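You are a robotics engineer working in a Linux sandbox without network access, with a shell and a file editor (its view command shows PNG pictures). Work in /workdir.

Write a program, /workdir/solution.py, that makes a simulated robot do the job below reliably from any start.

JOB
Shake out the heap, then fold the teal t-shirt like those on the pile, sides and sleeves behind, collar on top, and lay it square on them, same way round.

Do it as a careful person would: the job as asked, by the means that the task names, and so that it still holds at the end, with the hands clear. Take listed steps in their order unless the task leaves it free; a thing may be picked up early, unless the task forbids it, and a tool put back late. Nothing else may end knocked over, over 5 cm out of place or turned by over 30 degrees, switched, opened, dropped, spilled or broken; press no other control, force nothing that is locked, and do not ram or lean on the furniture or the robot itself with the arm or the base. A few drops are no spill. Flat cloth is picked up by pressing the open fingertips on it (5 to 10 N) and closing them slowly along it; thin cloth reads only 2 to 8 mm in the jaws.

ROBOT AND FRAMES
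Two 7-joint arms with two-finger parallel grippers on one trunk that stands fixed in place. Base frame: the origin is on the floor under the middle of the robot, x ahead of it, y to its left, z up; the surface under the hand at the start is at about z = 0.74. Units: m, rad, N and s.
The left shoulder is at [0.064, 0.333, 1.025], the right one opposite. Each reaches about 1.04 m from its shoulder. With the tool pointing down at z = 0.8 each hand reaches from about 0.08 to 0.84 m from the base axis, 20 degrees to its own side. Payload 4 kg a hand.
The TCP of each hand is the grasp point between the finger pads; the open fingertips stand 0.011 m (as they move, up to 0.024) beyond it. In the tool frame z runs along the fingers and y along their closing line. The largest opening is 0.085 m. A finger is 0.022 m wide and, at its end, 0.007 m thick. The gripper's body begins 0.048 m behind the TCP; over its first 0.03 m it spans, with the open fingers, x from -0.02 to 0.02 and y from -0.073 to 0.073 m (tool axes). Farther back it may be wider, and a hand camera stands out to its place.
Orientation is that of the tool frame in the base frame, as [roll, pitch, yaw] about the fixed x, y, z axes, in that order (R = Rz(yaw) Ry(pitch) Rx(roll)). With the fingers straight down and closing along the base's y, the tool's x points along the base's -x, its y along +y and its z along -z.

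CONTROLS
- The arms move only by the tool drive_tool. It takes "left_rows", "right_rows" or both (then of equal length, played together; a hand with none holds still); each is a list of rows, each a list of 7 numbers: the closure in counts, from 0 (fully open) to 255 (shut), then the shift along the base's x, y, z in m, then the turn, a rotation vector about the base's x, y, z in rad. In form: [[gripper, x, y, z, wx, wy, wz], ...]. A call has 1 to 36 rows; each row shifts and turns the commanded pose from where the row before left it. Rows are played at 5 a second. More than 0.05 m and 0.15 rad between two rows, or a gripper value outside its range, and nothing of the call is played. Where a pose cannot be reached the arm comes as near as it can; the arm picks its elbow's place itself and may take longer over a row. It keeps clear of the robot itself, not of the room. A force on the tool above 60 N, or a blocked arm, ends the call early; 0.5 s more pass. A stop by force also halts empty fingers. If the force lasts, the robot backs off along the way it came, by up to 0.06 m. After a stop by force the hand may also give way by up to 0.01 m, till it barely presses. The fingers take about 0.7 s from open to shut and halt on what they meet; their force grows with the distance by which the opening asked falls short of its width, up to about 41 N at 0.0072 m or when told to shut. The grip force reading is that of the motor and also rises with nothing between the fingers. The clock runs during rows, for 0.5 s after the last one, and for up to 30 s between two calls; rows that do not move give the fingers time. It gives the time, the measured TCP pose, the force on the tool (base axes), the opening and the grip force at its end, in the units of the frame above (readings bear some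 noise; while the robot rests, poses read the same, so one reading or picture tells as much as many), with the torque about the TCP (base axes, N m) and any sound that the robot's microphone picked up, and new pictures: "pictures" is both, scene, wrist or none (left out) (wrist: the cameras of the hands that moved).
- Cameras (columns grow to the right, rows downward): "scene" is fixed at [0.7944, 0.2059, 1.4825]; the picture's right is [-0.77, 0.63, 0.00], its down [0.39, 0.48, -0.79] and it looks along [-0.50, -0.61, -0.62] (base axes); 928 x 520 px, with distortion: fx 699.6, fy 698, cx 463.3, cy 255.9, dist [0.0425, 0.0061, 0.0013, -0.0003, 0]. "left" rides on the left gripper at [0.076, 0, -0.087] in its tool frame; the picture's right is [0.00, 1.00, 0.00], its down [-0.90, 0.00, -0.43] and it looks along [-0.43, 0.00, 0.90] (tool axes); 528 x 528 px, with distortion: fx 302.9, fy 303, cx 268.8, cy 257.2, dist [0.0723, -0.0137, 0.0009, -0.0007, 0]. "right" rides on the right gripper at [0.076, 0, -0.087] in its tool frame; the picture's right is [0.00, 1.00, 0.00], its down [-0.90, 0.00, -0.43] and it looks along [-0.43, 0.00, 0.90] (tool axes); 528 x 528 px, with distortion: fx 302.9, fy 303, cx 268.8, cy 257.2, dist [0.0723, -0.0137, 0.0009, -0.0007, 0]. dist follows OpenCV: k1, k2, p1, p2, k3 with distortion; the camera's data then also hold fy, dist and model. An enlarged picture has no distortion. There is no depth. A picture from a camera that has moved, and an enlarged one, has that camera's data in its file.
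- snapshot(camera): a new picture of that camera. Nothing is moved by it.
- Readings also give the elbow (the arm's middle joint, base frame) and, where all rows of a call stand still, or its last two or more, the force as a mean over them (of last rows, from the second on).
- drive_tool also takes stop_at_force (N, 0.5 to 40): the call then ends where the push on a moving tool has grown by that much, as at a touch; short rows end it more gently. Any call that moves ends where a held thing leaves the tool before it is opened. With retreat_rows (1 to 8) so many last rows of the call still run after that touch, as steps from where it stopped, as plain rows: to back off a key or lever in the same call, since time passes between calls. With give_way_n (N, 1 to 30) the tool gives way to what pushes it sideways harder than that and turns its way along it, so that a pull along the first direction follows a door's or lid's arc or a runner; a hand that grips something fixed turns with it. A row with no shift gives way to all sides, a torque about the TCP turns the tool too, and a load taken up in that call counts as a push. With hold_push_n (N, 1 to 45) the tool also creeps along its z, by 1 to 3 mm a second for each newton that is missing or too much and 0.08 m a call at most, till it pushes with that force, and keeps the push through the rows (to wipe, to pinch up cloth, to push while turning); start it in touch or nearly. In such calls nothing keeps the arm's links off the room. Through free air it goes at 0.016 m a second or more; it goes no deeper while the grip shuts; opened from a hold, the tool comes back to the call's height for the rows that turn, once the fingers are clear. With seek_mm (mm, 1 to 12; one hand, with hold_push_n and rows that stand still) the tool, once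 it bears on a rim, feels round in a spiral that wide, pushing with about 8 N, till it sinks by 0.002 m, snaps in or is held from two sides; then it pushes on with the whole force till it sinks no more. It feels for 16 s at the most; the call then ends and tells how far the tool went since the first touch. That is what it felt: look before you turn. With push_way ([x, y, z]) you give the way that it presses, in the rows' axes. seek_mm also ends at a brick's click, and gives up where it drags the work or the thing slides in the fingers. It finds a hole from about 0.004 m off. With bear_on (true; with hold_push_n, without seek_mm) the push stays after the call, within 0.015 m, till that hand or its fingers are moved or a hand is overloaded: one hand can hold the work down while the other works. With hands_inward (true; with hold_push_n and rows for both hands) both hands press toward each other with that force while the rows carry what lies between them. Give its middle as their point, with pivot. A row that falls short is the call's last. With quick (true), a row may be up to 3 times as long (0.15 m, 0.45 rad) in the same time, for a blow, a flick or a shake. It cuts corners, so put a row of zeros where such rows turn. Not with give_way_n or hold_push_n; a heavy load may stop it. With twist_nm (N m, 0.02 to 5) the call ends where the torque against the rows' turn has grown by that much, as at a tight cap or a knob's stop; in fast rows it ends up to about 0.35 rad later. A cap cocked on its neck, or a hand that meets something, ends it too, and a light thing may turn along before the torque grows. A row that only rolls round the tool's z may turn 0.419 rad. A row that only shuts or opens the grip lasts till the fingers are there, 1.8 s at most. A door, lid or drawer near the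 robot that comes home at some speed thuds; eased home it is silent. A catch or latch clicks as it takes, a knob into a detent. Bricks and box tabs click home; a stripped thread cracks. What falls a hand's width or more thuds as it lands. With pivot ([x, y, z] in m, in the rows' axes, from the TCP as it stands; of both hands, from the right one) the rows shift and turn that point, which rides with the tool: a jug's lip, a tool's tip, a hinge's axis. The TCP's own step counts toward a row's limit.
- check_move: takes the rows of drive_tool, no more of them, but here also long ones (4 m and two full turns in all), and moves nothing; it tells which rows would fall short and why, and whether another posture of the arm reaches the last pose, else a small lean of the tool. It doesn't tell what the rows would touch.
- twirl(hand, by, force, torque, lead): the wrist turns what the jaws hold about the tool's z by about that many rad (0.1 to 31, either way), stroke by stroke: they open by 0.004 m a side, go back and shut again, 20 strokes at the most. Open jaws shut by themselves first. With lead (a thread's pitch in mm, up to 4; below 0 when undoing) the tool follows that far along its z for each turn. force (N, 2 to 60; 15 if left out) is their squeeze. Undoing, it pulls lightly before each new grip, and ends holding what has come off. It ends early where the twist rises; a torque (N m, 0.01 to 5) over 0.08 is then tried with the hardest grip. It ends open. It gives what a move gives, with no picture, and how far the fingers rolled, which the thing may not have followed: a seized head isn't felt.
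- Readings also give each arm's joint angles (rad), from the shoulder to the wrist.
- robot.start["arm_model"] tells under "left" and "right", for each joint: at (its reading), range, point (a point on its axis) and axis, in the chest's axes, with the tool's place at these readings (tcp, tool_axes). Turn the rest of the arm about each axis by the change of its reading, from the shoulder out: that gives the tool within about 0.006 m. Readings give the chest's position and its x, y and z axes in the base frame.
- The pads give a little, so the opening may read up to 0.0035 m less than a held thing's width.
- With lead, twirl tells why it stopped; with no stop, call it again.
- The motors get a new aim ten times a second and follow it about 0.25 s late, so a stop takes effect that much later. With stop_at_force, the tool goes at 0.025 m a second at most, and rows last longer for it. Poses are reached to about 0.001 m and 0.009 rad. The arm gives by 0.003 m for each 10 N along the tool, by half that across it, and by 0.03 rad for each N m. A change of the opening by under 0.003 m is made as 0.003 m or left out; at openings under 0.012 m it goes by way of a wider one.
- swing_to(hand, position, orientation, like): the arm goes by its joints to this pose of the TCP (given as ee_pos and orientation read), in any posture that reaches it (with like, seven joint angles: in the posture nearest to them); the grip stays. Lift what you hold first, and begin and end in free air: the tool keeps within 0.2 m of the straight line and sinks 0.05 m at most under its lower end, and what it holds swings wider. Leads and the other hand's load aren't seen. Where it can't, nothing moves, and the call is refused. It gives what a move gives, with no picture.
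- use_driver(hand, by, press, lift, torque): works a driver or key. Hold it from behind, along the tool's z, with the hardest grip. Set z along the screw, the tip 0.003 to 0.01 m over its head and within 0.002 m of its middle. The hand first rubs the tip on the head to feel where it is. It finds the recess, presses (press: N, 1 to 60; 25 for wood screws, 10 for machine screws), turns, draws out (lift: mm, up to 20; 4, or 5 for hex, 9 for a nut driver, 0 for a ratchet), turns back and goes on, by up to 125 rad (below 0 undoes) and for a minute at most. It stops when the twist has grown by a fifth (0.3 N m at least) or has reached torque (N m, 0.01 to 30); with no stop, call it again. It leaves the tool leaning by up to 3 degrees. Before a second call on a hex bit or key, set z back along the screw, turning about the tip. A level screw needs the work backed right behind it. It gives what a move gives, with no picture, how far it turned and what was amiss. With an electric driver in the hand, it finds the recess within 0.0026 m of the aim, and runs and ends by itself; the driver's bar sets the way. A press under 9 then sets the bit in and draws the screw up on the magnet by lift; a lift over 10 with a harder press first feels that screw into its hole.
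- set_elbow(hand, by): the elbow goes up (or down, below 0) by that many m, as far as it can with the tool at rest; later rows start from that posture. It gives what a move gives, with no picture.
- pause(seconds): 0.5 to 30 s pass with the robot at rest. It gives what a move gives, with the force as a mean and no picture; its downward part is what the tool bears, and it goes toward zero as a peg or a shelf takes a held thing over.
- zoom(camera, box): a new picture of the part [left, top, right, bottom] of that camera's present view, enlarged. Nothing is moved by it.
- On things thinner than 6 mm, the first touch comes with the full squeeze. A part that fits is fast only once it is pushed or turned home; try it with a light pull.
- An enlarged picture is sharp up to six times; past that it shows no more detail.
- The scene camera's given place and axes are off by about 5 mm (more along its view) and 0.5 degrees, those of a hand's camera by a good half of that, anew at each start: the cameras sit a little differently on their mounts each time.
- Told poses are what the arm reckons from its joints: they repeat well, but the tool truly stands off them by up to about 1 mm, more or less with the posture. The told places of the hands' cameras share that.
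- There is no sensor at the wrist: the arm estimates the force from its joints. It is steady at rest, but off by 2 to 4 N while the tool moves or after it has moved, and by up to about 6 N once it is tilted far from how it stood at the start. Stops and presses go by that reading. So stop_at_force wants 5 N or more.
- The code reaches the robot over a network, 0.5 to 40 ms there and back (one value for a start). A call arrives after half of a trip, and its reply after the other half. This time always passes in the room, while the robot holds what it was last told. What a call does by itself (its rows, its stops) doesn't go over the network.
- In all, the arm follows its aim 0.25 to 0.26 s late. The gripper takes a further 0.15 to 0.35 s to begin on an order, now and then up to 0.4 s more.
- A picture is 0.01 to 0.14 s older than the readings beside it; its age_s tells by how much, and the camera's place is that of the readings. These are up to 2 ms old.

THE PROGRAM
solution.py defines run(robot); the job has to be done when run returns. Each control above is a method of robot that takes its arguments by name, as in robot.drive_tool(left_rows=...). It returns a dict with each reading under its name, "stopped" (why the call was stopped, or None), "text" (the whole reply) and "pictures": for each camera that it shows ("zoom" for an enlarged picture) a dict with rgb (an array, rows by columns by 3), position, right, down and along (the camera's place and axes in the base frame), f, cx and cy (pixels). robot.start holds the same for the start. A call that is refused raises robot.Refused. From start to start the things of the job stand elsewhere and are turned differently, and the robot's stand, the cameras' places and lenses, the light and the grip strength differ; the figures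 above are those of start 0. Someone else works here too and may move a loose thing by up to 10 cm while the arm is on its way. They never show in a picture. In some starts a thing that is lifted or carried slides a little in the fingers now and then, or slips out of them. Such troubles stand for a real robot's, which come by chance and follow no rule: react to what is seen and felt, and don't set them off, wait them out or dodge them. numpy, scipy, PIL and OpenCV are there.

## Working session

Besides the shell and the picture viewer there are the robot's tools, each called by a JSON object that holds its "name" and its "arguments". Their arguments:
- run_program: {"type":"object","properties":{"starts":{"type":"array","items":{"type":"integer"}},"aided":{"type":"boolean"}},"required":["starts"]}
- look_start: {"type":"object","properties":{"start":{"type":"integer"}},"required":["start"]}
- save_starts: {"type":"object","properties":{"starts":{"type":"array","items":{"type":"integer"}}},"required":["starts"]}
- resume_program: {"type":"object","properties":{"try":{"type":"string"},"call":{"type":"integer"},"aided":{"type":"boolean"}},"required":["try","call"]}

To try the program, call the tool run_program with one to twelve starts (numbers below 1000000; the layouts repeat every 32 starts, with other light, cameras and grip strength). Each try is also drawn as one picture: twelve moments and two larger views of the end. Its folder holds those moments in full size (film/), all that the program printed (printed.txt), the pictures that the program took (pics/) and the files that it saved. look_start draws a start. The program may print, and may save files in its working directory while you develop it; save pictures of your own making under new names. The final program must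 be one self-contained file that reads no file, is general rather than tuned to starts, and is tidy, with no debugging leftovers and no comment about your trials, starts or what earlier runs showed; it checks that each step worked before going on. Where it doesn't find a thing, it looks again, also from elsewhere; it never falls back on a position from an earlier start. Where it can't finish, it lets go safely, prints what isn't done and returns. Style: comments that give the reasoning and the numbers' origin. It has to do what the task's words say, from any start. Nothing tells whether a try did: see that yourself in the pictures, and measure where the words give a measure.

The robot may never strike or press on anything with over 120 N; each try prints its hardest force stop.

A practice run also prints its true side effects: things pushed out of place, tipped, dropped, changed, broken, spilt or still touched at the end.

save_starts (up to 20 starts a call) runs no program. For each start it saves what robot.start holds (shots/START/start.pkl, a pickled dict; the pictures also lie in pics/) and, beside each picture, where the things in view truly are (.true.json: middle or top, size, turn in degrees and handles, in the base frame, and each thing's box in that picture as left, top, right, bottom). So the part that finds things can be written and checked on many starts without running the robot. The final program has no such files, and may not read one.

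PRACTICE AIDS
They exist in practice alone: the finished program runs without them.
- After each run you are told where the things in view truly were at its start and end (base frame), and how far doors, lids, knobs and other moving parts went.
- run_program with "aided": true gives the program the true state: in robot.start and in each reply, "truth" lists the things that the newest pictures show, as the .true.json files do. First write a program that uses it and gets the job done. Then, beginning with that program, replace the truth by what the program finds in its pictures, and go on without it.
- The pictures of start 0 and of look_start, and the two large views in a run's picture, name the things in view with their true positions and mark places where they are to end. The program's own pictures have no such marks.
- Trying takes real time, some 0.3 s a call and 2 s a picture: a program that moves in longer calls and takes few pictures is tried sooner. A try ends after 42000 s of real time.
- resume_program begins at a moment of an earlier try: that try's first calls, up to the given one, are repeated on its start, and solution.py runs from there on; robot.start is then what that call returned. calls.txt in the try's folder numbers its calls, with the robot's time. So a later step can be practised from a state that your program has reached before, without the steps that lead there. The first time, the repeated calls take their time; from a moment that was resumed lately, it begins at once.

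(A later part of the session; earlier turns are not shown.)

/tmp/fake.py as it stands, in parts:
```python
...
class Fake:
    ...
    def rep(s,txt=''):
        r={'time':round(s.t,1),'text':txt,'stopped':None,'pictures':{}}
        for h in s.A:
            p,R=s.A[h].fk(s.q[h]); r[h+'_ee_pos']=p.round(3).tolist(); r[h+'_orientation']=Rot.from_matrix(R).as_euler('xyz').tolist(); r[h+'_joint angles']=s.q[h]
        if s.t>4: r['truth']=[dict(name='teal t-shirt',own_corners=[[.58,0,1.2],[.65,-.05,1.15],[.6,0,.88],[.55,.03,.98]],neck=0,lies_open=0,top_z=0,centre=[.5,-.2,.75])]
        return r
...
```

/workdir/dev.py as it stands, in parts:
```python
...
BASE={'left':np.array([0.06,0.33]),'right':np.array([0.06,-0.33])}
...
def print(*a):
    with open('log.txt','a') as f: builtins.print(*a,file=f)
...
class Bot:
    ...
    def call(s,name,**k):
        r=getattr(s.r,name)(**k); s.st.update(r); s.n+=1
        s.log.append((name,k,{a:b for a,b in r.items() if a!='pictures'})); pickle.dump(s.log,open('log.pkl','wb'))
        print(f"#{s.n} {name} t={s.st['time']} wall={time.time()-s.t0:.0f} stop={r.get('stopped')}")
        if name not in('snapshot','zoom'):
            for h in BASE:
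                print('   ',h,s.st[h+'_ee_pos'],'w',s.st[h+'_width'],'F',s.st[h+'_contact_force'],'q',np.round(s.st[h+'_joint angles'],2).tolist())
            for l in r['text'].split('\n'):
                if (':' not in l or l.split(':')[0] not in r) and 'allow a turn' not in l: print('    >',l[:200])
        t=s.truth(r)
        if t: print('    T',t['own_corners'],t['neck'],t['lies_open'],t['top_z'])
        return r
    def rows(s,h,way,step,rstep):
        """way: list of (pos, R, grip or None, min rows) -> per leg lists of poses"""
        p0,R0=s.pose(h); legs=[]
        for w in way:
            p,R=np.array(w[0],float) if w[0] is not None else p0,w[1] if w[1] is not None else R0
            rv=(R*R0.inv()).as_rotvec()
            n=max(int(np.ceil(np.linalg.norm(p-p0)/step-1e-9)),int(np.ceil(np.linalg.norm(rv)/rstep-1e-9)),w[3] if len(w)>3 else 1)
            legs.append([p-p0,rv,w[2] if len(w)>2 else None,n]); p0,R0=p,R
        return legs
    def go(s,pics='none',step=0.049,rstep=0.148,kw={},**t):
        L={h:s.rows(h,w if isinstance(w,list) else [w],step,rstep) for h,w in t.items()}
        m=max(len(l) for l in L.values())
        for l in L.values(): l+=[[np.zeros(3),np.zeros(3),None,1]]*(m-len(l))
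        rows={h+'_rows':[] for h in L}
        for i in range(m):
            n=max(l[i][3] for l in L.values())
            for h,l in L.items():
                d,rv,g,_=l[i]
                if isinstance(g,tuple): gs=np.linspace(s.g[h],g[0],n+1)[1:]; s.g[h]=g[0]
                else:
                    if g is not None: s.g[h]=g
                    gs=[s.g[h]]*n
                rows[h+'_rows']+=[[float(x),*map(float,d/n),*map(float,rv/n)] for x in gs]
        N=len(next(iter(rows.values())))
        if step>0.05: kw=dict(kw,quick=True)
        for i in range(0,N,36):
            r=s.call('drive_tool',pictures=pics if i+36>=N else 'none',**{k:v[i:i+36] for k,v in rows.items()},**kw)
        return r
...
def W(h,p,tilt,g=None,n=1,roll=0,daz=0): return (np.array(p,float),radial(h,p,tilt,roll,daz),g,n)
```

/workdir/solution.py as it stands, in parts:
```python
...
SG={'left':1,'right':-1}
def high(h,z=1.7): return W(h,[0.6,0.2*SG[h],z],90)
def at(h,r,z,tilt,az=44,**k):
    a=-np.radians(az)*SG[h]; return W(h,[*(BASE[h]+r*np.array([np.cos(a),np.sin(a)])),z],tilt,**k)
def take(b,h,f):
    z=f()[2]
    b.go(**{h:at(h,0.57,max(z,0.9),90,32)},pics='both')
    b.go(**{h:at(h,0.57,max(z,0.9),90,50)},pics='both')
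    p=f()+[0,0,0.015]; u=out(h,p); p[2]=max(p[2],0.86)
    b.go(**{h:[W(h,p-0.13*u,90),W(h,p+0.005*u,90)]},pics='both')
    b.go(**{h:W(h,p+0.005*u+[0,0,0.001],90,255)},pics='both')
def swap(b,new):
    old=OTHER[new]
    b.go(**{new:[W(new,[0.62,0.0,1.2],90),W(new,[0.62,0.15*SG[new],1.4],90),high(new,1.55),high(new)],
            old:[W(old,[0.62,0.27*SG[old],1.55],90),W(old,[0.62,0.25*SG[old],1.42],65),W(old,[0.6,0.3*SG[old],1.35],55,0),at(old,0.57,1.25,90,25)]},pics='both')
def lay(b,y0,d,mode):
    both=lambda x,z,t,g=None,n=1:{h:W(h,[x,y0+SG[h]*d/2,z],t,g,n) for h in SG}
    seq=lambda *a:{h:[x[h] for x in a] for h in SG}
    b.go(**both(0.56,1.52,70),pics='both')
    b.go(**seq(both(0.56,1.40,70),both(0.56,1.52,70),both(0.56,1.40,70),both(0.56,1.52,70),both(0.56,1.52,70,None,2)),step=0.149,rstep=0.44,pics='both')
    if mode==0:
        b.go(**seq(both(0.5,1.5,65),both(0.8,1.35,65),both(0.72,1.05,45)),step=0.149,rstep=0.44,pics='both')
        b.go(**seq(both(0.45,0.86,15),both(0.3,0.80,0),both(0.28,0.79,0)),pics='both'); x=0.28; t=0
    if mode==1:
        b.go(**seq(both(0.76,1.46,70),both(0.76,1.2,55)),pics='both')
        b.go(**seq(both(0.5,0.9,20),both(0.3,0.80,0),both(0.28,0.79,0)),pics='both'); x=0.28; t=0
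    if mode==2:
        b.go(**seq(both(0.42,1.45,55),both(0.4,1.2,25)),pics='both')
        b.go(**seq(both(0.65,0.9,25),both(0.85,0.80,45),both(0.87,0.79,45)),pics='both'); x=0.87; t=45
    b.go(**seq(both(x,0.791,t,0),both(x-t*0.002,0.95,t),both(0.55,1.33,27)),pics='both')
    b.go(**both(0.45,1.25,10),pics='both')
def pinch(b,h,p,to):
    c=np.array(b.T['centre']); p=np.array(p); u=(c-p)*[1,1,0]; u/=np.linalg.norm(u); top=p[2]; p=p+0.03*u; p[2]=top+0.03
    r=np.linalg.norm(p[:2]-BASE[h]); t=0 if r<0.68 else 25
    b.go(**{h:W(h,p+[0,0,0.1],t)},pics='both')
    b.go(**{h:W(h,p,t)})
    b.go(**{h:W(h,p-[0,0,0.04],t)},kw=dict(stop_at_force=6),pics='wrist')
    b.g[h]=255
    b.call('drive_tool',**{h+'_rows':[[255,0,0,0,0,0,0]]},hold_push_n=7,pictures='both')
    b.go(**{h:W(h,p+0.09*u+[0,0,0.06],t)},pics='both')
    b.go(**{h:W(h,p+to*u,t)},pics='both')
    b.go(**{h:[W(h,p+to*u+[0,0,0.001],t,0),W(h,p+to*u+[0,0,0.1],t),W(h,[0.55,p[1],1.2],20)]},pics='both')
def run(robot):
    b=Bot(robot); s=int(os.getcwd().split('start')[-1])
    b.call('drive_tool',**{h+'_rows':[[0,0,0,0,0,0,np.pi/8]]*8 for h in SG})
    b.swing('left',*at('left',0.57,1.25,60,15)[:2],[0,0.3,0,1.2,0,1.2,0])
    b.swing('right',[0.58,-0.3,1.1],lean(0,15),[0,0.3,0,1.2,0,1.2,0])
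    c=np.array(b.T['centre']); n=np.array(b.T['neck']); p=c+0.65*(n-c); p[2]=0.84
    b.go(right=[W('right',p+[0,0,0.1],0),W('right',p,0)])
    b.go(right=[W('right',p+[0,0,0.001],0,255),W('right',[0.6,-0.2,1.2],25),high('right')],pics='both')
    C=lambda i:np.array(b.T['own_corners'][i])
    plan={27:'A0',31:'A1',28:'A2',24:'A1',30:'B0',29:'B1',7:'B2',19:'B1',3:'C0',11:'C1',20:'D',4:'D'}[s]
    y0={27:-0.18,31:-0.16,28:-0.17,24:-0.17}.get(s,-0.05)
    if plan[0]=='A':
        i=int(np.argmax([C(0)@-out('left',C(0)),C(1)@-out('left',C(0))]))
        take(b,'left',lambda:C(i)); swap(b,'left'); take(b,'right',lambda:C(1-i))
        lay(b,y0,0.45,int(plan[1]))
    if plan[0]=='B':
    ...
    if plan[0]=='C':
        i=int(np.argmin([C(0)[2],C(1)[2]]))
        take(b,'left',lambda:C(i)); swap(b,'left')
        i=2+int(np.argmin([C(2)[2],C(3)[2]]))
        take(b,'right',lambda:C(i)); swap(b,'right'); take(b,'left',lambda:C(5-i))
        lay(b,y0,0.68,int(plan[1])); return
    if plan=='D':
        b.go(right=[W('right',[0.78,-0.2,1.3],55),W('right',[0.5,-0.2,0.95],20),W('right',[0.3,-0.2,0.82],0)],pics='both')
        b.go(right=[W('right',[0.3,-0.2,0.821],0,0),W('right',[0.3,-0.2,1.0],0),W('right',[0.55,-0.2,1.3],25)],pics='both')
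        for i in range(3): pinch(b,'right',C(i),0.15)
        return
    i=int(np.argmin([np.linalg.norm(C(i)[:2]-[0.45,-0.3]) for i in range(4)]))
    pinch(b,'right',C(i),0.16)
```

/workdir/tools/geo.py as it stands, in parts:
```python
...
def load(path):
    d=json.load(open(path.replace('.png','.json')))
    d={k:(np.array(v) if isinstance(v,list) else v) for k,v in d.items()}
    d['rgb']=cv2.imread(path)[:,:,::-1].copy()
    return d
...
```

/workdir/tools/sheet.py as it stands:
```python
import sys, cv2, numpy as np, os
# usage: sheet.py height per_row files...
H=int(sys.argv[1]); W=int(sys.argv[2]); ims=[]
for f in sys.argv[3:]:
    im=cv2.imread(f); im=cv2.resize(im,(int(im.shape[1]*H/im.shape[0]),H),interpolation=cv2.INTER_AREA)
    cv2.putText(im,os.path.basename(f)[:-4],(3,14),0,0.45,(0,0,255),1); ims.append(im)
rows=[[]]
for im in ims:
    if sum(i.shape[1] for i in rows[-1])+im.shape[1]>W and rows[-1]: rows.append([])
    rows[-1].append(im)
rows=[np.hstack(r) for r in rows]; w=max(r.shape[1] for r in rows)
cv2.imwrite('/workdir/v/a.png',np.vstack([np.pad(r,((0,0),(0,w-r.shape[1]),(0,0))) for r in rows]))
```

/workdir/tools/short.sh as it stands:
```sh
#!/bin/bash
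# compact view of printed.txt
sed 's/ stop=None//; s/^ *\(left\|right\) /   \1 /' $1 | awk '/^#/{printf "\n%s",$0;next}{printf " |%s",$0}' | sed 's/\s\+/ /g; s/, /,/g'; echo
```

```bash
cd /workdir
grep -A3 "^#1[0-3] " runs/007_start20/log.txt | grep right | cut -c1-120; grep -h -A2 "^#1[12] " runs/007_start27/log.txt runs/007_start31/log.txt | grep right | cut -c1-150
python3 - <<'E'
s=open('solution.py').read()
s=s.replace("b.go(**{h:W(h,p+0.005*u+[0,0,0.001],90,255)},pics='both')","b.go(**{h:G(255)},pics='both'); need(b,h)")
s=s.replace("b.go(right=[W('right',p+[0,0,0.001],0,255),W('right',[0.6,-0.2,1.2],25),high('right')],pics='both')","b.go(right=[G(255),W('right',[0.6,-0.2,1.2],25),high('right')],pics='both'); need(b,'right')")
s=s.replace("b.go(**seq(both(x,0.791,t,0),both(","b.go(**seq({h:G(0) for h in SG},both(")
s=s.replace("W(h,p+to*u+[0,0,0.001],t,0),","G(0),")
s=s.replace("W('right',[0.3,-0.2,0.821],0,0),","G(0),")
s=s.replace("def take(b,h,f):\n    z=f()[2]","def G(g): return (None,None,g,1)\ndef need(b,h):\n    if b.st[h+'_width']<0.0003: raise SystemError('empty '+h)\ndef take(b,h,f):\n    z=f()[2]\n    if z<0.8: raise SystemError('low target')")
s=s.replace("at(old,0.57,1.25,90,25)]},pics='both')","at(old,0.57,1.25,90,25)]},pics='both'); need(b,new)")
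s=s.replace("r=np.linalg.norm(p[:2]-BASE[h]); t=0 if r<0.68 else 25","r=np.linalg.norm(p[:2]-BASE[h]); t=0 if r<0.68 else 25\n    if r>0.85 or p[1]<-0.41 or p[0]<0.27: return")
s=s.replace("def run(robot):\n    b=Bot(robot);","def run(robot):\n    try: work(robot)\n    except SystemError as e: builtins.print(e)\ndef work(robot):\n    b=Bot(robot);")
open('solution.py','w').write(s)
s=open('dev.py').read()
s=s.replace("        return r\n    def rows(","        if r.get('stopped') and 'as much as was asked' not in r['stopped']: raise SystemError(r['stopped'][:120])\n        return r\n    def rows(")
s=s.replace("rv=(R*R0.inv()).as_rotvec()\n","rv=(R*R0.inv()).as_rotvec() if w[1] is not None else np.zeros(3)\n")
open('dev.py','w').write(s)
E
rm -rf /tmp/start*; sed -i "s/r\[h+'_joint angles'\]=s.q\[h\]/r[h+'_joint angles']=s.q[h]; r[h+'_width']=0.004/" /tmp/fake.py; python3 /tmp/fake.py 30 27 28 3 20; tools/short.sh /tmp/start28/log.txt | sed 's/| T .*//; s/w 0.004 F \[[^]]*\]//g; s/drive_tool//; s/wall=.//' | cut -c1-220; python3 - <<'E'
import pickle
for n,k,r in pickle.load(open('/tmp/start28/log.pkl','rb')):
    for h in ('left_rows','right_rows'):
        if h in k: print(h[0],[ (i,x[0]) for i,x in enumerate(k[h]) if not any(x[1:])],end=' ')
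E
```

```text
#10 drive_tool t=30.1 wall=566 stop=stopped in row 1 (right hand): the force on the tool changed by as much as was asked
    right [0.5681, -0.2368, 0.7686] w 0.086 F [-0.9, -1.0, 3.7] q [0.16, 0.82, -0.04, 1.6, 0.07, 0.72, -0.06]
    right [0.5677, -0.2374, 0.7785] w 0.0095 F [-1.0, -1.8, 6.3] q [0.16, 0.8, -0.04, 1.6, 0.07, 0.74, -0.06]
    right [0.6267, -0.3014, 0.8264] w 0.0092 F [-0.5, -0.1, -1.1] q [0.02, 0.83, -0.04, 1.33, 0.02, 0.99, -0.01]
    right [0.6715, -0.3455, 0.7808] w 0.0092 F [-4.3, 3.6, 13.3] q [-0.04, 0.97, -0.01, 1.18, 0.01, 0.98, -0.0]
    right [0.5435, -0.0272, 0.8998] w 0.0853 F [0.0, -2.7, 1.5] q [0.64, 1.18, 0.11, 2.39, -0.04, -1.99, -0.11]
    right [0.4268, 0.1065, 0.8987] w 0.0853 F [1.1, -3.3, 0.8] q [0.89, 1.18, 0.02, 2.38, -0.01, -1.99, -0.03]
    right [0.5438, -0.0282, 0.9008] w 0.0853 F [-1.3, 1.0, 1.8] q [0.69, 1.18, 0.16, 2.39, -0.08, -1.99, -0.18]
    right [0.4263, 0.107, 0.8995] w 0.0853 F [0.9, -0.4, 1.8] q [0.94, 1.18, 0.09, 2.39, -0.04, -1.99, -0.09]

#1  t=2.1  | left [0.373,-0.046,1.038]  q [1.32,0.5,0.76,1.33,-0.34,1.44,-0.59] | right [0.277,-0.367,1.055]  q [-0.75,-0.22,-0.44,2.0,-0.09,1.35,0.34] | > left worst 0.000 dq 0.36 right worst 0.000 dq 0.36 
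#2 swing_to t=2.1  | left [0.611,0.182,1.25]  q [0.12,-0.02,-0.13,1.72,-0.02,0.39,0.02] | right [0.277,-0.367,1.055]  q [-0.75,-0.22,-0.44,2.0,-0.09,1.35,0.34] | > err 0.000
#3 swing_to t=2.1  | left [0.611,0.182,1.25]  q [0.12,-0.02,-0.13,1.72,-0.02,0.39,0.02] | right [0.58,-0.3,1.1]  q [0.06,0.31,-0.01,1.35,0.02,1.23,-0.07] | > err 0.000
#4  t=4.2  | left [0.611,0.182,1.25]  q [0.12,-0.02,-0.13,1.72,-0.02,0.39,0.02] | right [0.688,-0.393,0.84]  q [-0.09,0.95,0.04,1.02,-0.03,1.18,0.02] | > right worst 0.000 dq 0.16 
#5  t=8.9  | left [0.611,0.182,1.25]  q [0.12,-0.02,-0.13,1.72,-0.02,0.39,0.02] | right [0.6,-0.2,1.7]  q [0.19,0.17,-0.08,0.43,0.04,0.97,-0.01] | > right worst 0.000 dq 0.13 
#6  t=10.4  | left [0.543,0.029,1.2]  q [0.57,0.14,0.03,2.31,0.01,-0.87,-0.01] | right [0.6,-0.2,1.7]  q [0.19,0.17,-0.08,0.43,0.04,0.97,-0.01] | > left worst 0.000 dq 0.33 
#7  t=11.7  | left [0.426,-0.107,1.2]  q [0.75,0.15,-0.13,2.3,-0.01,-0.87,0.02] | right [0.6,-0.2,1.7]  q [0.19,0.17,-0.08,0.43,0.04,0.97,-0.01] | > left worst 0.000 dq 0.05 
#8  t=13.6  | left [0.584,-0.003,1.215]  q [0.6,0.21,0.04,2.14,0.02,-0.78,-0.02] | right [0.6,-0.2,1.7]  q [0.19,0.17,-0.08,0.43,0.04,0.97,-0.01] | > left worst 0.000 dq 0.12 
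#9  t=14.3  | left [0.584,-0.003,1.215]  q [0.6,0.21,0.04,2.14,0.02,-0.78,-0.02] | right [0.6,-0.2,1.7]  q [0.19,0.17,-0.08,0.43,0.04,0.97,-0.01] | > left worst 0.000 dq 0.00 
#10  t=18.6  | left [0.6,0.2,1.7]  q [0.24,0.17,0.01,0.43,-0.02,0.97,0.01] | right [0.577,-0.089,1.25]  q [0.51,0.03,0.08,2.21,0.01,-0.67,-0.01] | > left worst 0.000 dq 0.28 right worst 0.000 dq 0.34 
#11  t=19.7  | left [0.6,0.2,1.7]  q [0.24,0.17,0.01,0.43,-0.02,0.97,0.01] | right [0.543,-0.028,1.15]  q [0.57,0.28,0.02,2.38,0.01,-1.09,-0.01] | > right worst 0.000 dq 0.15 
#12  t=21.0  | left [0.6,0.2,1.7]  q [0.24,0.17,0.01,0.43,-0.02,0.97,0.01] | right [0.427,0.107,1.15]  q [0.77,0.29,-0.12,2.38,-0.01,-1.09,0.04] | > right worst 0.000 dq 0.05 
#13  t=23.1  | left [0.6,0.2,1.7]  q [0.24,0.17,0.01,0.43,-0.02,0.97,0.01] | right [0.654,-0.048,1.165]  q [0.5,0.38,0.08,2.11,0.02,-0.92,-0.04] | > right worst 0.000 dq 0.13 
#14  t=23.8  | left [0.6,0.2,1.7]  q [0.24,0.17,0.01,0.43,-0.02,0.97,0.01] | right [0.654,-0.048,1.165]  q [0.5,0.38,0.08,2.11,0.02,-0.92,-0.04] | > right worst 0.000 dq 0.00 
#15  t=26.5  | left [0.56,0.055,1.52]  q [0.4,0.06,-0.11,0.9,0.01,0.96,-0.0] | right [0.56,-0.395,1.52]  q [-0.76,-0.1,-0.49,1.04,-0.19,0.98,0.11] | > left worst 0.000 dq 0.07 right worst 0.000 dq 0.44 
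#16  t=28.2  | left [0.56,0.055,1.52]  q [0.38,0.06,-0.13,0.9,0.01,0.96,-0.0] | right [0.56,-0.395,1.52]  q [-0.85,-0.11,-0.55,1.04,-0.22,0.98,0.13] | > left worst 0.000 dq 0.54 right worst 0.000 dq 0.52 
#17  t=30.7  | left [0.4,0.055,1.2]  q [0.44,-0.01,-0.23,1.47,-0.01,1.25,0.01] | right [0.4,-0.395,1.2]  q [-0.88,-0.26,-0.45,1.64,-0.21,1.31,0.24] | > left worst 0.000 dq 0.08 right worst 0.000 dq 0.10 
#18  t=34.0  | left [0.87,0.055,0.79]  q [0.31,1.15,-0.03,1.06,0.1,0.15,-0.08] | right [0.87,-0.395,0.79]  q [-0.1,1.07,-0.03,1.27,0.8,0.02,-0.78] | > left worst 0.000 dq 0.12 right worst 0.000 dq 0.16 
#19  t=37.5  | left [0.55,0.055,1.33]  q [0.46,0.44,-0.14,0.44,0.09,1.79,-0.02] | right [0.55,-0.395,1.33]  q [-0.58,0.28,-0.8,0.77,0.33,1.69,-0.16] | > left worst 0.000 dq 0.26 right worst 0.000 dq 0.19 
#20  t=38.6  | left [0.45,0.055,1.25]  q [0.52,0.34,-0.18,0.79,0.07,1.83,-0.04] | right [0.45,-0.395,1.25]  q [-0.78,0.18,-0.8,1.07,0.16,1.77,-0.13] | > left worst 0.000 dq 0.13 right worst 0.000 dq 0.10 
#21  t=40.7  | left [0.45,0.055,1.25]  q [0.52,0.34,-0.18,0.79,0.07,1.83,-0.04] | right [0.593,-0.088,1.234]  q [0.42,0.72,-0.01,0.18,0.01,2.04,0.0] | > right worst 0.086 dq 0.85 
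#22  t=41.6  | left [0.45,0.055,1.25]  q [0.52,0.34,-0.18,0.79,0.07,1.83,-0.04] | right [0.611,-0.079,1.163]  q [0.42,0.84,-0.01,0.18,0.01,2.04,0.0] | > right worst 0.036 dq 0.06 
#23  t=42.3  | left [0.45,0.055,1.25]  q [0.52,0.34,-0.18,0.79,0.07,1.83,-0.04] | right [0.62,-0.075,1.133]  q [0.42,0.9,-0.01,0.16,0.01,2.04,0.0] | > right worst 0.018 dq 0.06 
#24  t=43.0  | left [0.45,0.055,1.25]  q [0.52,0.34,-0.18,0.79,0.07,1.83,-0.04] | right [0.62,-0.075,1.133]  q [0.42,0.9,-0.01,0.16,0.01,2.04,0.0] | > right worst 0.000 dq 0.00 
#25  t=44.1  | left [0.45,0.055,1.25]  q [0.52,0.34,-0.18,0.79,0.07,1.83,-0.04] | right [0.555,-0.139,1.224]  q [0.36,0.61,-0.01,0.42,0.0,2.04,0.0] | > right worst 0.029 dq 0.10 
#26  t=45.0  | left [0.45,0.055,1.25]  q [0.52,0.34,-0.18,0.79,0.07,1.83,-0.04] | right [0.516,-0.184,1.18]  q [0.3,0.43,-0.0,0.88,0.0,1.83,0.0] | > right worst 0.000 dq 0.26 
#27  t=46.9  | left [0.45,0.055,1.25]  q [0.52,0.34,-0.18,0.79,0.07,1.83,-0.04] | right [0.55,-0.071,1.2]  q [0.45,0.35,-0.06,1.0,0.03,1.45,-0.01] | > right worst 0.031 dq 0.29 
l [] r [] r [] r [(0, 255.0)] l [] l [] l [] l [(0, 255.0)] l [] r [] r [] r [] r [] r [(0, 255.0)] l [] r [] l [(4, 255.0), (5, 255.0)] r [(4, 255.0), (5, 255.0)] l [] r [] l [] r [] l [(0, 0.0)] r [(0, 0.0)] l [] r [] r [] r [] r [] r [(0, 255)] r [] r [] r [(0, 0.0)] 
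```

{"name": "run_program", "arguments": {"starts": [27,31,28,24,30,29,7,19,3,11,20], "aided": true}}

```text
start 27: the program crashed; ended at 20 s after 5 calls; force stops 0; side effects: shop tee is still touched; picture: runs/008_start27/film.png
truly, at the start (base frame, m): teal t-shirt middle [0.626, -0.295, 0.786], its own corners (two of the hem, then the upper outer ends) [[0.518, -0.289, 0.742], [0.555, -0.295, 0.741], [0.548, -0.366, 0.77], [0.543, -0.352, 0.744]], the middle of its top edge [0.688, -0.296, 0.818], 13% lying open; folded teal t-shirt middle [0.407, 0.275, 0.775], turned -89.0 degrees; folded teal t-shirt middle [0.425, 0.268, 0.755], turned -92.0 degrees; stock board middle [0.416, 0.271, 0.743], turned -91.0 degrees
truly, at the end (base frame, m): teal t-shirt middle [0.625, -0.184, 1.17], its own corners (two of the hem, then the upper outer ends) [[0.584, -0.185, 0.9], [0.71, -0.198, 0.829], [0.679, -0.144, 1.013], [0.55, -0.216, 1.221]], the middle of its top edge [0.636, -0.202, 1.338], 7% lying open
Traceback (most recent call last):
  File "solution.py", line 51, in run
    try: work(robot)
         ~~~~^^^^^^^
  File "solution.py", line 60, in work
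    b.go(right=[G(255),W('right',[0.6,-0.2,1.2],25),high('right')],pics='both'); need(b,'right')
    ~~~~^^^^^^^^^^^^^^^^^^^^^^^^^^^^^^^^^^^^^^^^^^^^^^^^^^^^^^^^^^^^^^^^^^^^^^^
  File "/workdir/dev.py", line 66, in go
    r=s.call('drive_tool',pictures=pics if i+36>=N else 'none',**{k:v[i:i+36] for k,v in rows.items()},**kw)
  File "/workdir/dev.py", line 28, in call
    r=getattr(s.r,name)(**k); s.st.update(r); s.n+=1
Refused: the controller broke the call off; the robot may have moved

start 31: the program ran to its end; ended at 43 s after 14 calls; force stops 0; side effects: shop tee is still touched; picture: runs/008_start31/film.png
truly, at the start (base frame, m): teal t-shirt middle [0.569, -0.274, 0.786], its own corners (two of the hem, then the upper outer ends) [[0.469, -0.236, 0.742], [0.501, -0.253, 0.741], [0.474, -0.318, 0.77], [0.474, -0.304, 0.744]], the middle of its top edge [0.629, -0.293, 0.818], 12% lying open; folded teal t-shirt middle [0.435, 0.303, 0.775], turned -96.0 degrees; folded teal t-shirt middle [0.45, 0.289, 0.755], turned -98.0 degrees; stock board middle [0.442, 0.298, 0.743], turned -97.0 degrees
truly, at the end (base frame, m): teal t-shirt middle [0.606, 0.175, 1.291], its own corners (two of the hem, then the upper outer ends) [[0.685, 0.115, 1.307], [0.595, 0.203, 1.683], [0.664, 0.133, 1.202], [0.637, 0.159, 0.958]], the middle of its top edge [0.515, 0.186, 1.043], 8% lying open
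empty right

start 28: the program crashed; ended at 21 s after 5 calls; force stops 0; side effects: shop tee is still touched; picture: runs/008_start28/film.png
truly, at the start (base frame, m): teal t-shirt middle [0.658, -0.366, 0.786], its own corners (two of the hem, then the upper outer ends) [[0.581, -0.291, 0.742], [0.604, -0.319, 0.741], [0.553, -0.368, 0.77], [0.559, -0.355, 0.744]], the middle of its top edge [0.705, -0.407, 0.818], 12% lying open; folded teal t-shirt middle [0.475, 0.291, 0.775], turned -99.0 degrees; folded teal t-shirt middle [0.49, 0.28, 0.755], turned -102.0 degrees
truly, at the end (base frame, m): teal t-shirt middle [0.643, -0.178, 1.521], its own corners (two of the hem, then the upper outer ends) [[0.619, -0.158, 1.2], [0.642, -0.229, 1.25], [0.598, -0.243, 1.504], [0.575, -0.177, 1.486]], the middle of its top edge [0.666, -0.198, 1.66], 6% lying open
Traceback (most recent call last):
  File "solution.py", line 51, in run
    try: work(robot)
         ~~~~^^^^^^^
  File "solution.py", line 60, in work
    b.go(right=[G(255),W('right',[0.6,-0.2,1.2],25),high('right')],pics='both'); need(b,'right')
    ~~~~^^^^^^^^^^^^^^^^^^^^^^^^^^^^^^^^^^^^^^^^^^^^^^^^^^^^^^^^^^^^^^^^^^^^^^^
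  File "/workdir/dev.py", line 66, in go
    r=s.call('drive_tool',pictures=pics if i+36>=N else 'none',**{k:v[i:i+36] for k,v in rows.items()},**kw)
  File "/workdir/dev.py", line 28, in call
    r=getattr(s.r,name)(**k); s.st.update(r); s.n+=1
Refused: the controller broke the call off; the robot may have moved

start 24: the program ran to its end; ended at 74 s after 22 calls; force stops 0; side effects: none; picture: runs/008_start24/film.png
truly, at the start (base frame, m): teal t-shirt middle [0.582, -0.292, 0.786], its own corners (two of the hem, then the upper outer ends) [[0.487, -0.242, 0.742], [0.517, -0.262, 0.741], [0.482, -0.324, 0.77], [0.484, -0.31, 0.744]], the middle of its top edge [0.638, -0.318, 0.819], 12% lying open; folded teal t-shirt middle [0.491, 0.279, 0.775], turned -108.0 degrees; folded teal t-shirt middle [0.502, 0.277, 0.755], turned -110.0 degrees; stock board middle [0.497, 0.273, 0.743], turned -109.0 degrees
truly, at the end (base frame, m): teal t-shirt middle [0.365, -0.322, 0.762], its own corners (two of the hem, then the upper outer ends) [[0.601, -0.208, 0.742], [0.316, -0.007, 0.754], [0.477, -0.398, 0.772], [0.537, -0.447, 0.741]], the middle of its top edge [0.32, -0.429, 0.742], 32% lying open
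stopped in row 3 (right hand): the arm was blocked (upper arm on something outside); the commanded pose is now the measu

start 30: the program ran to its end; ended at 28 s after 10 calls; force stops 0; side effects: shop tee is still touched; picture: runs/008_start30/film.png
truly, at the start (base frame, m): teal t-shirt middle [0.588, -0.261, 0.786], its own corners (two of the hem, then the upper outer ends) [[0.502, -0.197, 0.742], [0.529, -0.222, 0.741], [0.485, -0.277, 0.77], [0.488, -0.263, 0.744]], the middle of its top edge [0.64, -0.296, 0.818], 13% lying open; folded teal t-shirt middle [0.422, 0.263, 0.775], turned -80.0 degrees; folded teal t-shirt middle [0.438, 0.267, 0.755], turned -82.0 degrees; stock board middle [0.431, 0.26, 0.743], turned -81.0 degrees
truly, at the end (base frame, m): teal t-shirt middle [0.641, -0.179, 1.302], its own corners (two of the hem, then the upper outer ends) [[0.666, -0.006, 1.056], [0.773, -0.09, 1.007], [0.629, -0.337, 1.196], [0.59, -0.075, 1.327]], the middle of its top edge [0.636, -0.216, 1.465], 13% lying open
stopped in row 7 (right hand): the arm was blocked; the commanded pose is now the measured one

start 29: the program crashed; ended at 22 s after 5 calls; force stops 0; side effects: shop tee is still touched; picture: runs/008_start29/film.png
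truly, at the start (base frame, m): teal t-shirt middle [0.636, -0.277, 0.786], its own corners (two of the hem, then the upper outer ends) [[0.529, -0.275, 0.742], [0.566, -0.28, 0.741], [0.562, -0.351, 0.77], [0.557, -0.337, 0.744]], the middle of its top edge [0.699, -0.276, 0.818], 13% lying open; folded teal t-shirt middle [0.495, 0.226, 0.775], turned -89.0 degrees; folded teal t-shirt middle [0.513, 0.22, 0.755], turned -92.0 degrees; stock board middle [0.503, 0.222, 0.743], turned -90.0 degrees
truly, at the end (base frame, m): teal t-shirt middle [0.625, -0.191, 1.045], its own corners (two of the hem, then the upper outer ends) [[0.543, -0.156, 0.785], [0.669, -0.226, 0.741], [0.706, -0.167, 0.887], [0.539, -0.235, 1.103]], the middle of its top edge [0.632, -0.212, 1.185], 8% lying open
Traceback (most recent call last):
  File "solution.py", line 51, in run
    try: work(robot)
         ~~~~^^^^^^^
  File "solution.py", line 60, in work
    b.go(right=[G(255),W('right',[0.6,-0.2,1.2],25),high('right')],pics='both'); need(b,'right')
    ~~~~^^^^^^^^^^^^^^^^^^^^^^^^^^^^^^^^^^^^^^^^^^^^^^^^^^^^^^^^^^^^^^^^^^^^^^^
  File "/workdir/dev.py", line 66, in go
    r=s.call('drive_tool',pictures=pics if i+36>=N else 'none',**{k:v[i:i+36] for k,v in rows.items()},**kw)
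  File "/workdir/dev.py", line 28, in call
    r=getattr(s.r,name)(**k); s.st.update(r); s.n+=1
Refused: the controller broke the call off; the robot may have moved

start 7: the program ran to its end; ended at 29 s after 10 calls; force stops 0; side effects: shop tee is still touched; picture: runs/008_start7/film.png
truly, at the start (base frame, m): teal t-shirt middle [0.619, -0.316, 0.786], its own corners (two of the hem, then the upper outer ends) [[0.515, -0.289, 0.742], [0.549, -0.302, 0.741], [0.529, -0.37, 0.77], [0.527, -0.356, 0.744]], the middle of its top edge [0.68, -0.329, 0.819], 12% lying open; folded teal t-shirt middle [0.476, 0.23, 0.775], turned -91.0 degrees; folded teal t-shirt middle [0.493, 0.22, 0.755], turned -94.0 degrees; stock board middle [0.484, 0.225, 0.743], turned -92.0 degrees
truly, at the end (base frame, m): teal t-shirt middle [0.654, -0.216, 1.323], its own corners (two of the hem, then the upper outer ends) [[0.617, -0.248, 1.05], [0.687, -0.202, 0.979], [0.692, -0.194, 1.181], [0.612, -0.285, 1.339]], the middle of its top edge [0.671, -0.268, 1.511], 7% lying open
stopped in row 7 (left hand): the held thing left the tool; the commanded pose is now the measured one

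start 19: the program crashed; ended at 20 s after 5 calls; force stops 0; side effects: shop tee is still touched; picture: runs/008_start19/film.png
truly, at the start (base frame, m): teal t-shirt middle [0.559, -0.269, 0.786], its own corners (two of the hem, then the upper outer ends) [[0.452, -0.255, 0.742], [0.488, -0.264, 0.741], [0.477, -0.334, 0.77], [0.473, -0.321, 0.744]], the middle of its top edge [0.621, -0.274, 0.818], 12% lying open; folded teal t-shirt middle [0.445, 0.224, 0.775], turned -96.0 degrees; folded teal t-shirt middle [0.46, 0.21, 0.755], turned -99.0 degrees; stock board middle [0.452, 0.219, 0.743], turned -98.0 degrees
truly, at the end (base frame, m): teal t-shirt middle [0.631, -0.184, 1.086], its own corners (two of the hem, then the upper outer ends) [[0.591, -0.18, 0.812], [0.712, -0.195, 0.745], [0.715, -0.18, 0.935], [0.539, -0.223, 1.141]], the middle of its top edge [0.636, -0.196, 1.271], 8% lying open
Traceback (most recent call last):
  File "solution.py", line 51, in run
    try: work(robot)
         ~~~~^^^^^^^
  File "solution.py", line 60, in work
    b.go(right=[G(255),W('right',[0.6,-0.2,1.2],25),high('right')],pics='both'); need(b,'right')
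    ~~~~^^^^^^^^^^^^^^^^^^^^^^^^^^^^^^^^^^^^^^^^^^^^^^^^^^^^^^^^^^^^^^^^^^^^^^^
  File "/workdir/dev.py", line 66, in go
    r=s.call('drive_tool',pictures=pics if i+36>=N else 'none',**{k:v[i:i+36] for k,v in rows.items()},**kw)
  File "/workdir/dev.py", line 28, in call
    r=getattr(s.r,name)(**k); s.st.update(r); s.n+=1
Refused: the controller broke the call off; the robot may have moved

start 3: the program crashed; ended at 20 s after 5 calls; force stops 0; side effects: shop tee is still touched; picture: runs/008_start3/film.png
truly, at the start (base frame, m): teal t-shirt middle [0.615, -0.325, 0.786], its own corners (two of the hem, then the upper outer ends) [[0.515, -0.285, 0.742], [0.548, -0.303, 0.741], [0.52, -0.368, 0.77], [0.52, -0.354, 0.744]], the middle of its top edge [0.675, -0.345, 0.818], 13% lying open; folded teal t-shirt middle [0.422, 0.207, 0.775], turned -91.0 degrees; folded teal t-shirt middle [0.439, 0.198, 0.755], turned -94.0 degrees; stock board middle [0.43, 0.203, 0.743], turned -92.0 degrees
truly, at the end (base frame, m): teal t-shirt middle [0.62, -0.188, 1.033], its own corners (two of the hem, then the upper outer ends) [[0.577, -0.209, 0.763], [0.694, -0.203, 0.741], [0.663, -0.132, 0.871], [0.543, -0.24, 1.101]], the middle of its top edge [0.632, -0.213, 1.177], 8% lying open
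Traceback (most recent call last):
  File "solution.py", line 51, in run
    try: work(robot)
         ~~~~^^^^^^^
  File "solution.py", line 60, in work
    b.go(right=[G(255),W('right',[0.6,-0.2,1.2],25),high('right')],pics='both'); need(b,'right')
    ~~~~^^^^^^^^^^^^^^^^^^^^^^^^^^^^^^^^^^^^^^^^^^^^^^^^^^^^^^^^^^^^^^^^^^^^^^^
  File "/workdir/dev.py", line 66, in go
    r=s.call('drive_tool',pictures=pics if i+36>=N else 'none',**{k:v[i:i+36] for k,v in rows.items()},**kw)
  File "/workdir/dev.py", line 28, in call
    r=getattr(s.r,name)(**k); s.st.update(r); s.n+=1
Refused: the controller broke the call off; the robot may have moved

start 11: the program ran to its end; ended at 77 s after 23 calls; force stops 1, the hardest at 60 N; side effects: shop tee is still touched; picture: runs/008_start11/film.png
truly, at the start (base frame, m): teal t-shirt middle [0.636, -0.307, 0.786], its own corners (two of the hem, then the upper outer ends) [[0.529, -0.297, 0.742], [0.565, -0.305, 0.741], [0.556, -0.375, 0.77], [0.552, -0.362, 0.744]], the middle of its top edge [0.698, -0.31, 0.819], 12% lying open; folded teal t-shirt middle [0.423, 0.196, 0.775], turned -84.0 degrees; folded teal t-shirt middle [0.44, 0.196, 0.755], turned -86.0 degrees; stock board middle [0.432, 0.193, 0.743], turned -85.0 degrees
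truly, at the end (base frame, m): teal t-shirt middle [0.458, -0.04, 0.765], its own corners (two of the hem, then the upper outer ends) [[0.762, -0.28, 0.746], [0.767, 0.184, 0.752], [0.284, 0.294, 0.801], [0.307, -0.372, 0.772]], the middle of its top edge [0.431, -0.037, 0.769], 70% lying open; folded teal t-shirt middle [0.414, 0.195, 0.775], turned -83.0 degrees; stock board middle [0.423, 0.192, 0.743], turned -84.0 degrees
stopped in row 15 (left hand): the force on the tool passed its limit at 60 N (the readings are from after the stop); th

start 20: the program crashed; ended at 22 s after 5 calls; force stops 0; side effects: shop tee is still touched; picture: runs/008_start20/film.png
truly, at the start (base frame, m): teal t-shirt middle [0.619, -0.295, 0.786], its own corners (two of the hem, then the upper outer ends) [[0.546, -0.216, 0.742], [0.568, -0.245, 0.741], [0.515, -0.292, 0.77], [0.521, -0.279, 0.744]], the middle of its top edge [0.664, -0.338, 0.818], 13% lying open; folded teal t-shirt middle [0.52, 0.2, 0.775], turned -98.0 degrees; folded teal t-shirt middle [0.535, 0.188, 0.755], turned -100.0 degrees; stock board middle [0.527, 0.195, 0.743], turned -99.0 degrees
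truly, at the end (base frame, m): teal t-shirt middle [0.63, -0.182, 1.305], its own corners (two of the hem, then the upper outer ends) [[0.614, -0.135, 0.984], [0.634, -0.223, 1.026], [0.579, -0.234, 1.283], [0.562, -0.197, 1.274]], the middle of its top edge [0.652, -0.207, 1.437], 6% lying open
Traceback (most recent call last):
  File "solution.py", line 51, in run
    try: work(robot)
         ~~~~^^^^^^^
  File "solution.py", line 60, in work
    b.go(right=[G(255),W('right',[0.6,-0.2,1.2],25),high('right')],pics='both'); need(b,'right')
    ~~~~^^^^^^^^^^^^^^^^^^^^^^^^^^^^^^^^^^^^^^^^^^^^^^^^^^^^^^^^^^^^^^^^^^^^^^^
  File "/workdir/dev.py", line 66, in go
    r=s.call('drive_tool',pictures=pics if i+36>=N else 'none',**{k:v[i:i+36] for k,v in rows.items()},**kw)
  File "/workdir/dev.py", line 28, in call
    r=getattr(s.r,name)(**k); s.st.update(r); s.n+=1
Refused: the controller broke the call off; the robot may have moved
```

```bash
cd /workdir; for s in 27 31 28 24 30 29 7 19 3 11 20; do echo -n "$s: "; grep "^#" runs/008_start$s/log.txt | awk '{printf "%s/%s ",substr($3,3),substr($4,6)}'; echo; done; for s in 27 28 3; do tail -2 runs/008_start$s/calls.txt;  stat -c '%y %n' runs/008_start$s/log.txt runs/008_start$s/printed.txt; done; tools/short.sh runs/008_start11/log.txt | sed 's/drive_tool//; s/ q \[[^]]*\]//g; s/wall=[0-9]*//' | cut -c1-330 | tail -n +6
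```

```text
27: 3.4/11 7.6/24 10.0/32 11.9/82 
31: 3.2/8 7.9/22 10.0/28 11.9/70 18.4/560 22.0/738 24.2/843 26.7/943 28.8/1020 35.7/1228 37.4/1269 38.9/1311 41.6/1421 43.3/1517 
28: 3.4/11 7.6/23 10.2/31 12.5/98 
24: 4.1/12 8.4/26 10.9/34 12.8/81 20.3/598 23.0/743 25.1/843 26.6/898 29.5/1007 35.6/1181 36.6/1204 38.7/1255 41.2/1363 46.7/1693 51.8/1873 55.1/1953 58.2/2042 62.6/2184 67.5/2299 69.5/2304 71.7/2309 73.7/2313 
30: 3.3/11 8.1/24 10.1/31 12.0/84 18.6/587 20.8/711 22.1/788 23.7/864 26.4/982 28.2/1071 
29: 3.8/12 8.3/25 11.7/35 13.6/71 
7: 3.4/9 7.6/22 10.2/31 12.2/72 18.9/582 20.7/668 22.1/737 23.6/820 26.0/941 28.6/1051 
19: 3.4/9 7.7/21 10.1/28 12.0/66 
3: 3.6/9 8.0/23 10.3/30 12.2/70 
11: 3.4/10 7.7/22 10.0/28 12.0/69 19.6/626 22.5/774 24.6/876 26.9/962 28.9/1041 35.2/1231 37.2/1281 38.7/1330 41.0/1432 45.1/1671 51.5/1881 53.4/1914 54.8/1938 57.2/1972 60.7/2026 66.4/2180 69.6/2267 72.9/2346 76.6/2439 
20: 3.4/11 8.0/24 10.6/32 13.3/147 
3 10.0 s swing_to
4 11.9 s drive_tool
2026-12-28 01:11:55.417160069 +0000 runs/008_start27/log.txt
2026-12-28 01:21:40.709873645 +0000 runs/008_start27/printed.txt
3 10.2 s swing_to
4 12.5 s drive_tool
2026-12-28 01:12:11.536424019 +0000 runs/008_start28/log.txt
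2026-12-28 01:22:03.429874476 +0000 runs/008_start28/printed.txt
3 10.3 s swing_to
4 12.2 s drive_tool
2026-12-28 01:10:49.260990633 +0000 runs/008_start3/log.txt
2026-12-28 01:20:33.933871205 +0000 runs/008_start3/printed.txt
#5  t=19.6  | left [0.6106,0.1824,1.25] w 0.0852 F [1.8,-0.2,0.3] | right [0.6001,-0.1999,1.6986] w 0.0072 F [-0.7,3.1,-5.0] | T [[0.673,-0.222,1.184],[0.562,-0.185,1.111],[0.714,-0.181,1.321],[0.599,-0.253,1.478]] [0.649,-0.188,1.657] 0.08 1.738
#6  t=22.5  | left [0.5427,0.0282,1.1104] w 0.0852 F [0.6,-2.8,3.4] | right [0.6,-0.1999,1.6986] w 0.0072 F [2.5,3.6,-5.9] | T [[0.674,-0.22,1.184],[0.564,-0.175,1.111],[0.718,-0.174,1.321],[0.599,-0.25,1.477]] [0.649,-0.188,1.657] 0.08 1.738
#7  t=24.6  | left [0.4279,-0.1062,1.1112] w 0.0852 F [0.0,-3.3,4.0] | right [0.5997,-0.1999,1.6989] w 0.0072 F [2.1,3.3,-5.1] | T [[0.673,-0.219,1.184],[0.564,-0.175,1.111],[0.718,-0.175,1.322],[0.598,-0.251,1.478]] [0.648,-0.188,1.657] 0.08 1.738
#8  t=26.9  | left [0.5668,-0.179,1.1261] w 0.0852 F [-0.1,-2.0,4.4] | right [0.5998,-0.1999,1.6988] w 0.0072 F [0.7,3.0,-5.3] | T [[0.673,-0.219,1.184],[0.564,-0.175,1.111],[0.718,-0.175,1.321],[0.599,-0.251,1.478]] [0.649,-0.188,1.657] 0.08 1.738
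#9  t=28.9  | left [0.5665,-0.1793,1.1262] w 0.0036 F [0.3,-1.9,4.3] | right [0.5998,-0.1999,1.6988] w 0.0072 F [0.8,3.0,-5.3] | T [[0.676,-0.218,1.184],[0.566,-0.177,1.12],[0.718,-0.175,1.321],[0.6,-0.251,1.478]] [0.649,-0.188,1.657] 0.08 1.738
#10  t=35.2  | left [0.5995,0.2,1.6999] w 0.0036 F [0.7,-2.4,1.5] | right [0.5758,-0.0899,1.2513] w 0.0852 F [1.0,2.9,-6.3] | T [[0.687,0.222,1.3],[0.598,0.202,1.694],[0.687,0.232,1.205],[0.586,0.113,0.969]] [0.604,0.157,1.061] 0.1 1.727
#11  t=37.2  | left [0.5995,0.2005,1.7008] w 0.0036 F [-0.8,-3.1,2.1] | right [0.5432,-0.0277,0.9677] w 0.0852 F [1.4,4.5,-3.9] | T [[0.682,0.228,1.301],[0.598,0.202,1.695],[0.684,0.238,1.207],[0.57,0.163,0.97]] [0.596,0.197,1.063] 0.08 1.728
#12  t=38.7  | left [0.6002,0.1999,1.6998] w 0.0036 F [-0.2,-2.9,2.4] | right [0.4264,0.1068,0.9702] w 0.0852 F [1.2,3.8,-7.9] | T [[0.686,0.224,1.299],[0.598,0.202,1.694],[0.687,0.233,1.206],[0.576,0.159,0.968]] [0.601,0.187,1.06] 0.09 1.727
#13  t=41.0  | left [0.6,0.2,1.7] w 0.0036 F [0.4,-1.8,0.9] | right [0.5787,0.1644,0.9821] w 0.0852 F [0.9,2.7,-5.8] | T [[0.689,0.221,1.3],[0.598,0.202,1.694],[0.692,0.23,1.206],[0.593,0.173,0.967]] [0.609,0.179,1.06] 0.09 1.728
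#14  t=45.1  | left [0.6001,0.1999,1.6999] w 0.0036 F [0.7,-2.2,0.7] | right [0.5801,0.1625,0.9815] w 0.0024 F [-1.1,2.7,-5.0] | T [[0.69,0.221,1.3],[0.598,0.202,1.694],[0.693,0.23,1.206],[0.617,0.18,0.969]] [0.607,0.184,1.06] 0.09 1.728
#15  t=51.5  | left [0.5772,0.0904,1.25] w 0.0852 F [-1.3,-3.1,2.6] | right [0.6002,-0.1999,1.7002] w 0.0024 F [-0.7,2.8,-6.9] | T [[0.637,-0.247,1.184],[0.578,0.135,1.257],[0.628,-0.262,1.004],[0.622,-0.183,1.693]] [0.547,-0.212,1.34] 0.13 1.719
#16  t=53.4  | left [0.5427,0.028,1.0042] w 0.0852 F [2.0,-3.0,3.3] | right [0.5999,-0.2001,1.7001] w 0.0024 F [1.5,2.9,-6.0] | T [[0.632,-0.274,1.187],[0.612,-0.153,0.942],[0.604,-0.253,1.006],[0.622,-0.182,1.693]] [0.568,-0.223,1.335] 0.08 1.718
#17  t=54.8  | left [0.4265,-0.1073,1.0033] w 0.0852 F [0.6,-3.1,4.2] | right [0.6,-0.2001,1.6999] w 0.0024 F [1.7,2.1,-4.5] | T [[0.569,-0.229,1.183],[0.695,-0.161,0.938],[0.582,-0.185,1.006],[0.625,-0.179,1.691]] [0.567,-0.164,1.336] 0.09 1.718
#18  t=57.2  | left [0.5844,-0.1892,1.0202] w 0.0852 F [-0.6,-2.6,4.2] | right [0.6,-0.1999,1.7] w 0.0024 F [1.4,1.4,-4.5] | T [[0.584,-0.241,1.18],[0.676,-0.152,0.938],[0.596,-0.189,1.006],[0.625,-0.179,1.692]] [0.566,-0.172,1.336] 0.09 1.718
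#19  t=60.7  | left [0.5863,-0.189,1.021] w 0.0036 F [0.7,-2.7,3.9] | right [0.6,-0.2,1.7] w 0.0024 F [1.4,1.5,-4.5] | T [[0.588,-0.241,1.179],[0.684,-0.162,0.938],[0.595,-0.195,1.008],[0.626,-0.179,1.691]] [0.57,-0.168,1.335] 0.09 1.718
#20  t=66.4  | left [0.5582,0.287,1.5202] w 0.004 F [1.1,-4.0,-1.0] | right [0.5587,-0.3903,1.5205] w 0.0024 F [0.0,5.5,-2.6] | T [[0.61,-0.253,1.026],[0.58,0.202,1.034],[0.563,0.288,1.505],[0.585,-0.376,1.516]] [0.565,-0.024,1.522] 0.14 1.553
#21  t=69.6  | left [0.5603,0.2922,1.5206] w 0.004 F [0.0,-3.6,0.3] | right [0.5607,-0.3893,1.5193] w 0.0024 F [1.5,4.9,-3.3] | T [[0.611,-0.251,1.024],[0.581,0.21,1.033],[0.566,0.293,1.506],[0.588,-0.374,1.514]] [0.63,-0.032,1.412] 0.13 1.547
#22  t=72.9  | left [0.7593,0.2896,1.1998] w 0.004 F [0.8,-1.8,0.3] | right [0.7598,-0.3906,1.2021] w 0.0024 F [0.0,4.7,-1.6] | T [[0.792,-0.25,0.743],[0.767,0.199,0.745],[0.761,0.291,1.185],[0.785,-0.374,1.19]] [0.831,-0.033,1.086] 0.17 1.225
#23  t=76.6  stop=stopped in row 15 (left hand): the force on the tool passed its limit at 60 N (the readings are from after the stop); the commanded pose is now the measured one | left [0.2958,0.2905,0.8108] w 0.004 F [1.3,0.7,9.1] | right [0.2975,-0.3888,0.7975] w 0.0024 F [0.4,4.1,-0.1] | T [[0.762,-0.28,0.746],[0.767,0.184,0
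```

```bash
cd /workdir
ls runs/008_start11/pics/*.png | xargs -n1 basename | tr '\n' ' '; cd runs/008_start11/pics; python3 /workdir/tools/sheet.py 330 1600 008_left.png 009_left.png 010_left.png 011_left.png 009_scene.png 013_right.png 014_right.png 015_right.png 016_right.png 014_scene.png 018_left.png 019_left.png 020_left.png
```

```text
000_left.png 000_right.png 000_scene.png 006_right.png 006_scene.png 007_left.png 007_scene.png 008_left.png 008_scene.png 009_left.png 009_scene.png 010_left.png 010_scene.png 011_left.png 011_right.png 011_scene.png 012_right.png 012_scene.png 013_right.png 013_scene.png 014_right.png 014_scene.png 015_right.png 015_scene.png 016_left.png 016_right.png 016_scene.png 017_left.png 017_scene.png 018_left.png 018_scene.png 019_left.png 019_scene.png 020_left.png 020_scene.png 021_left.png 021_right.png 021_scene.png 022_left.png 022_right.png 022_scene.png 023_left.png 023_right.png 023_scene.png 024_left.png 024_right.png 024_scene.png 
```

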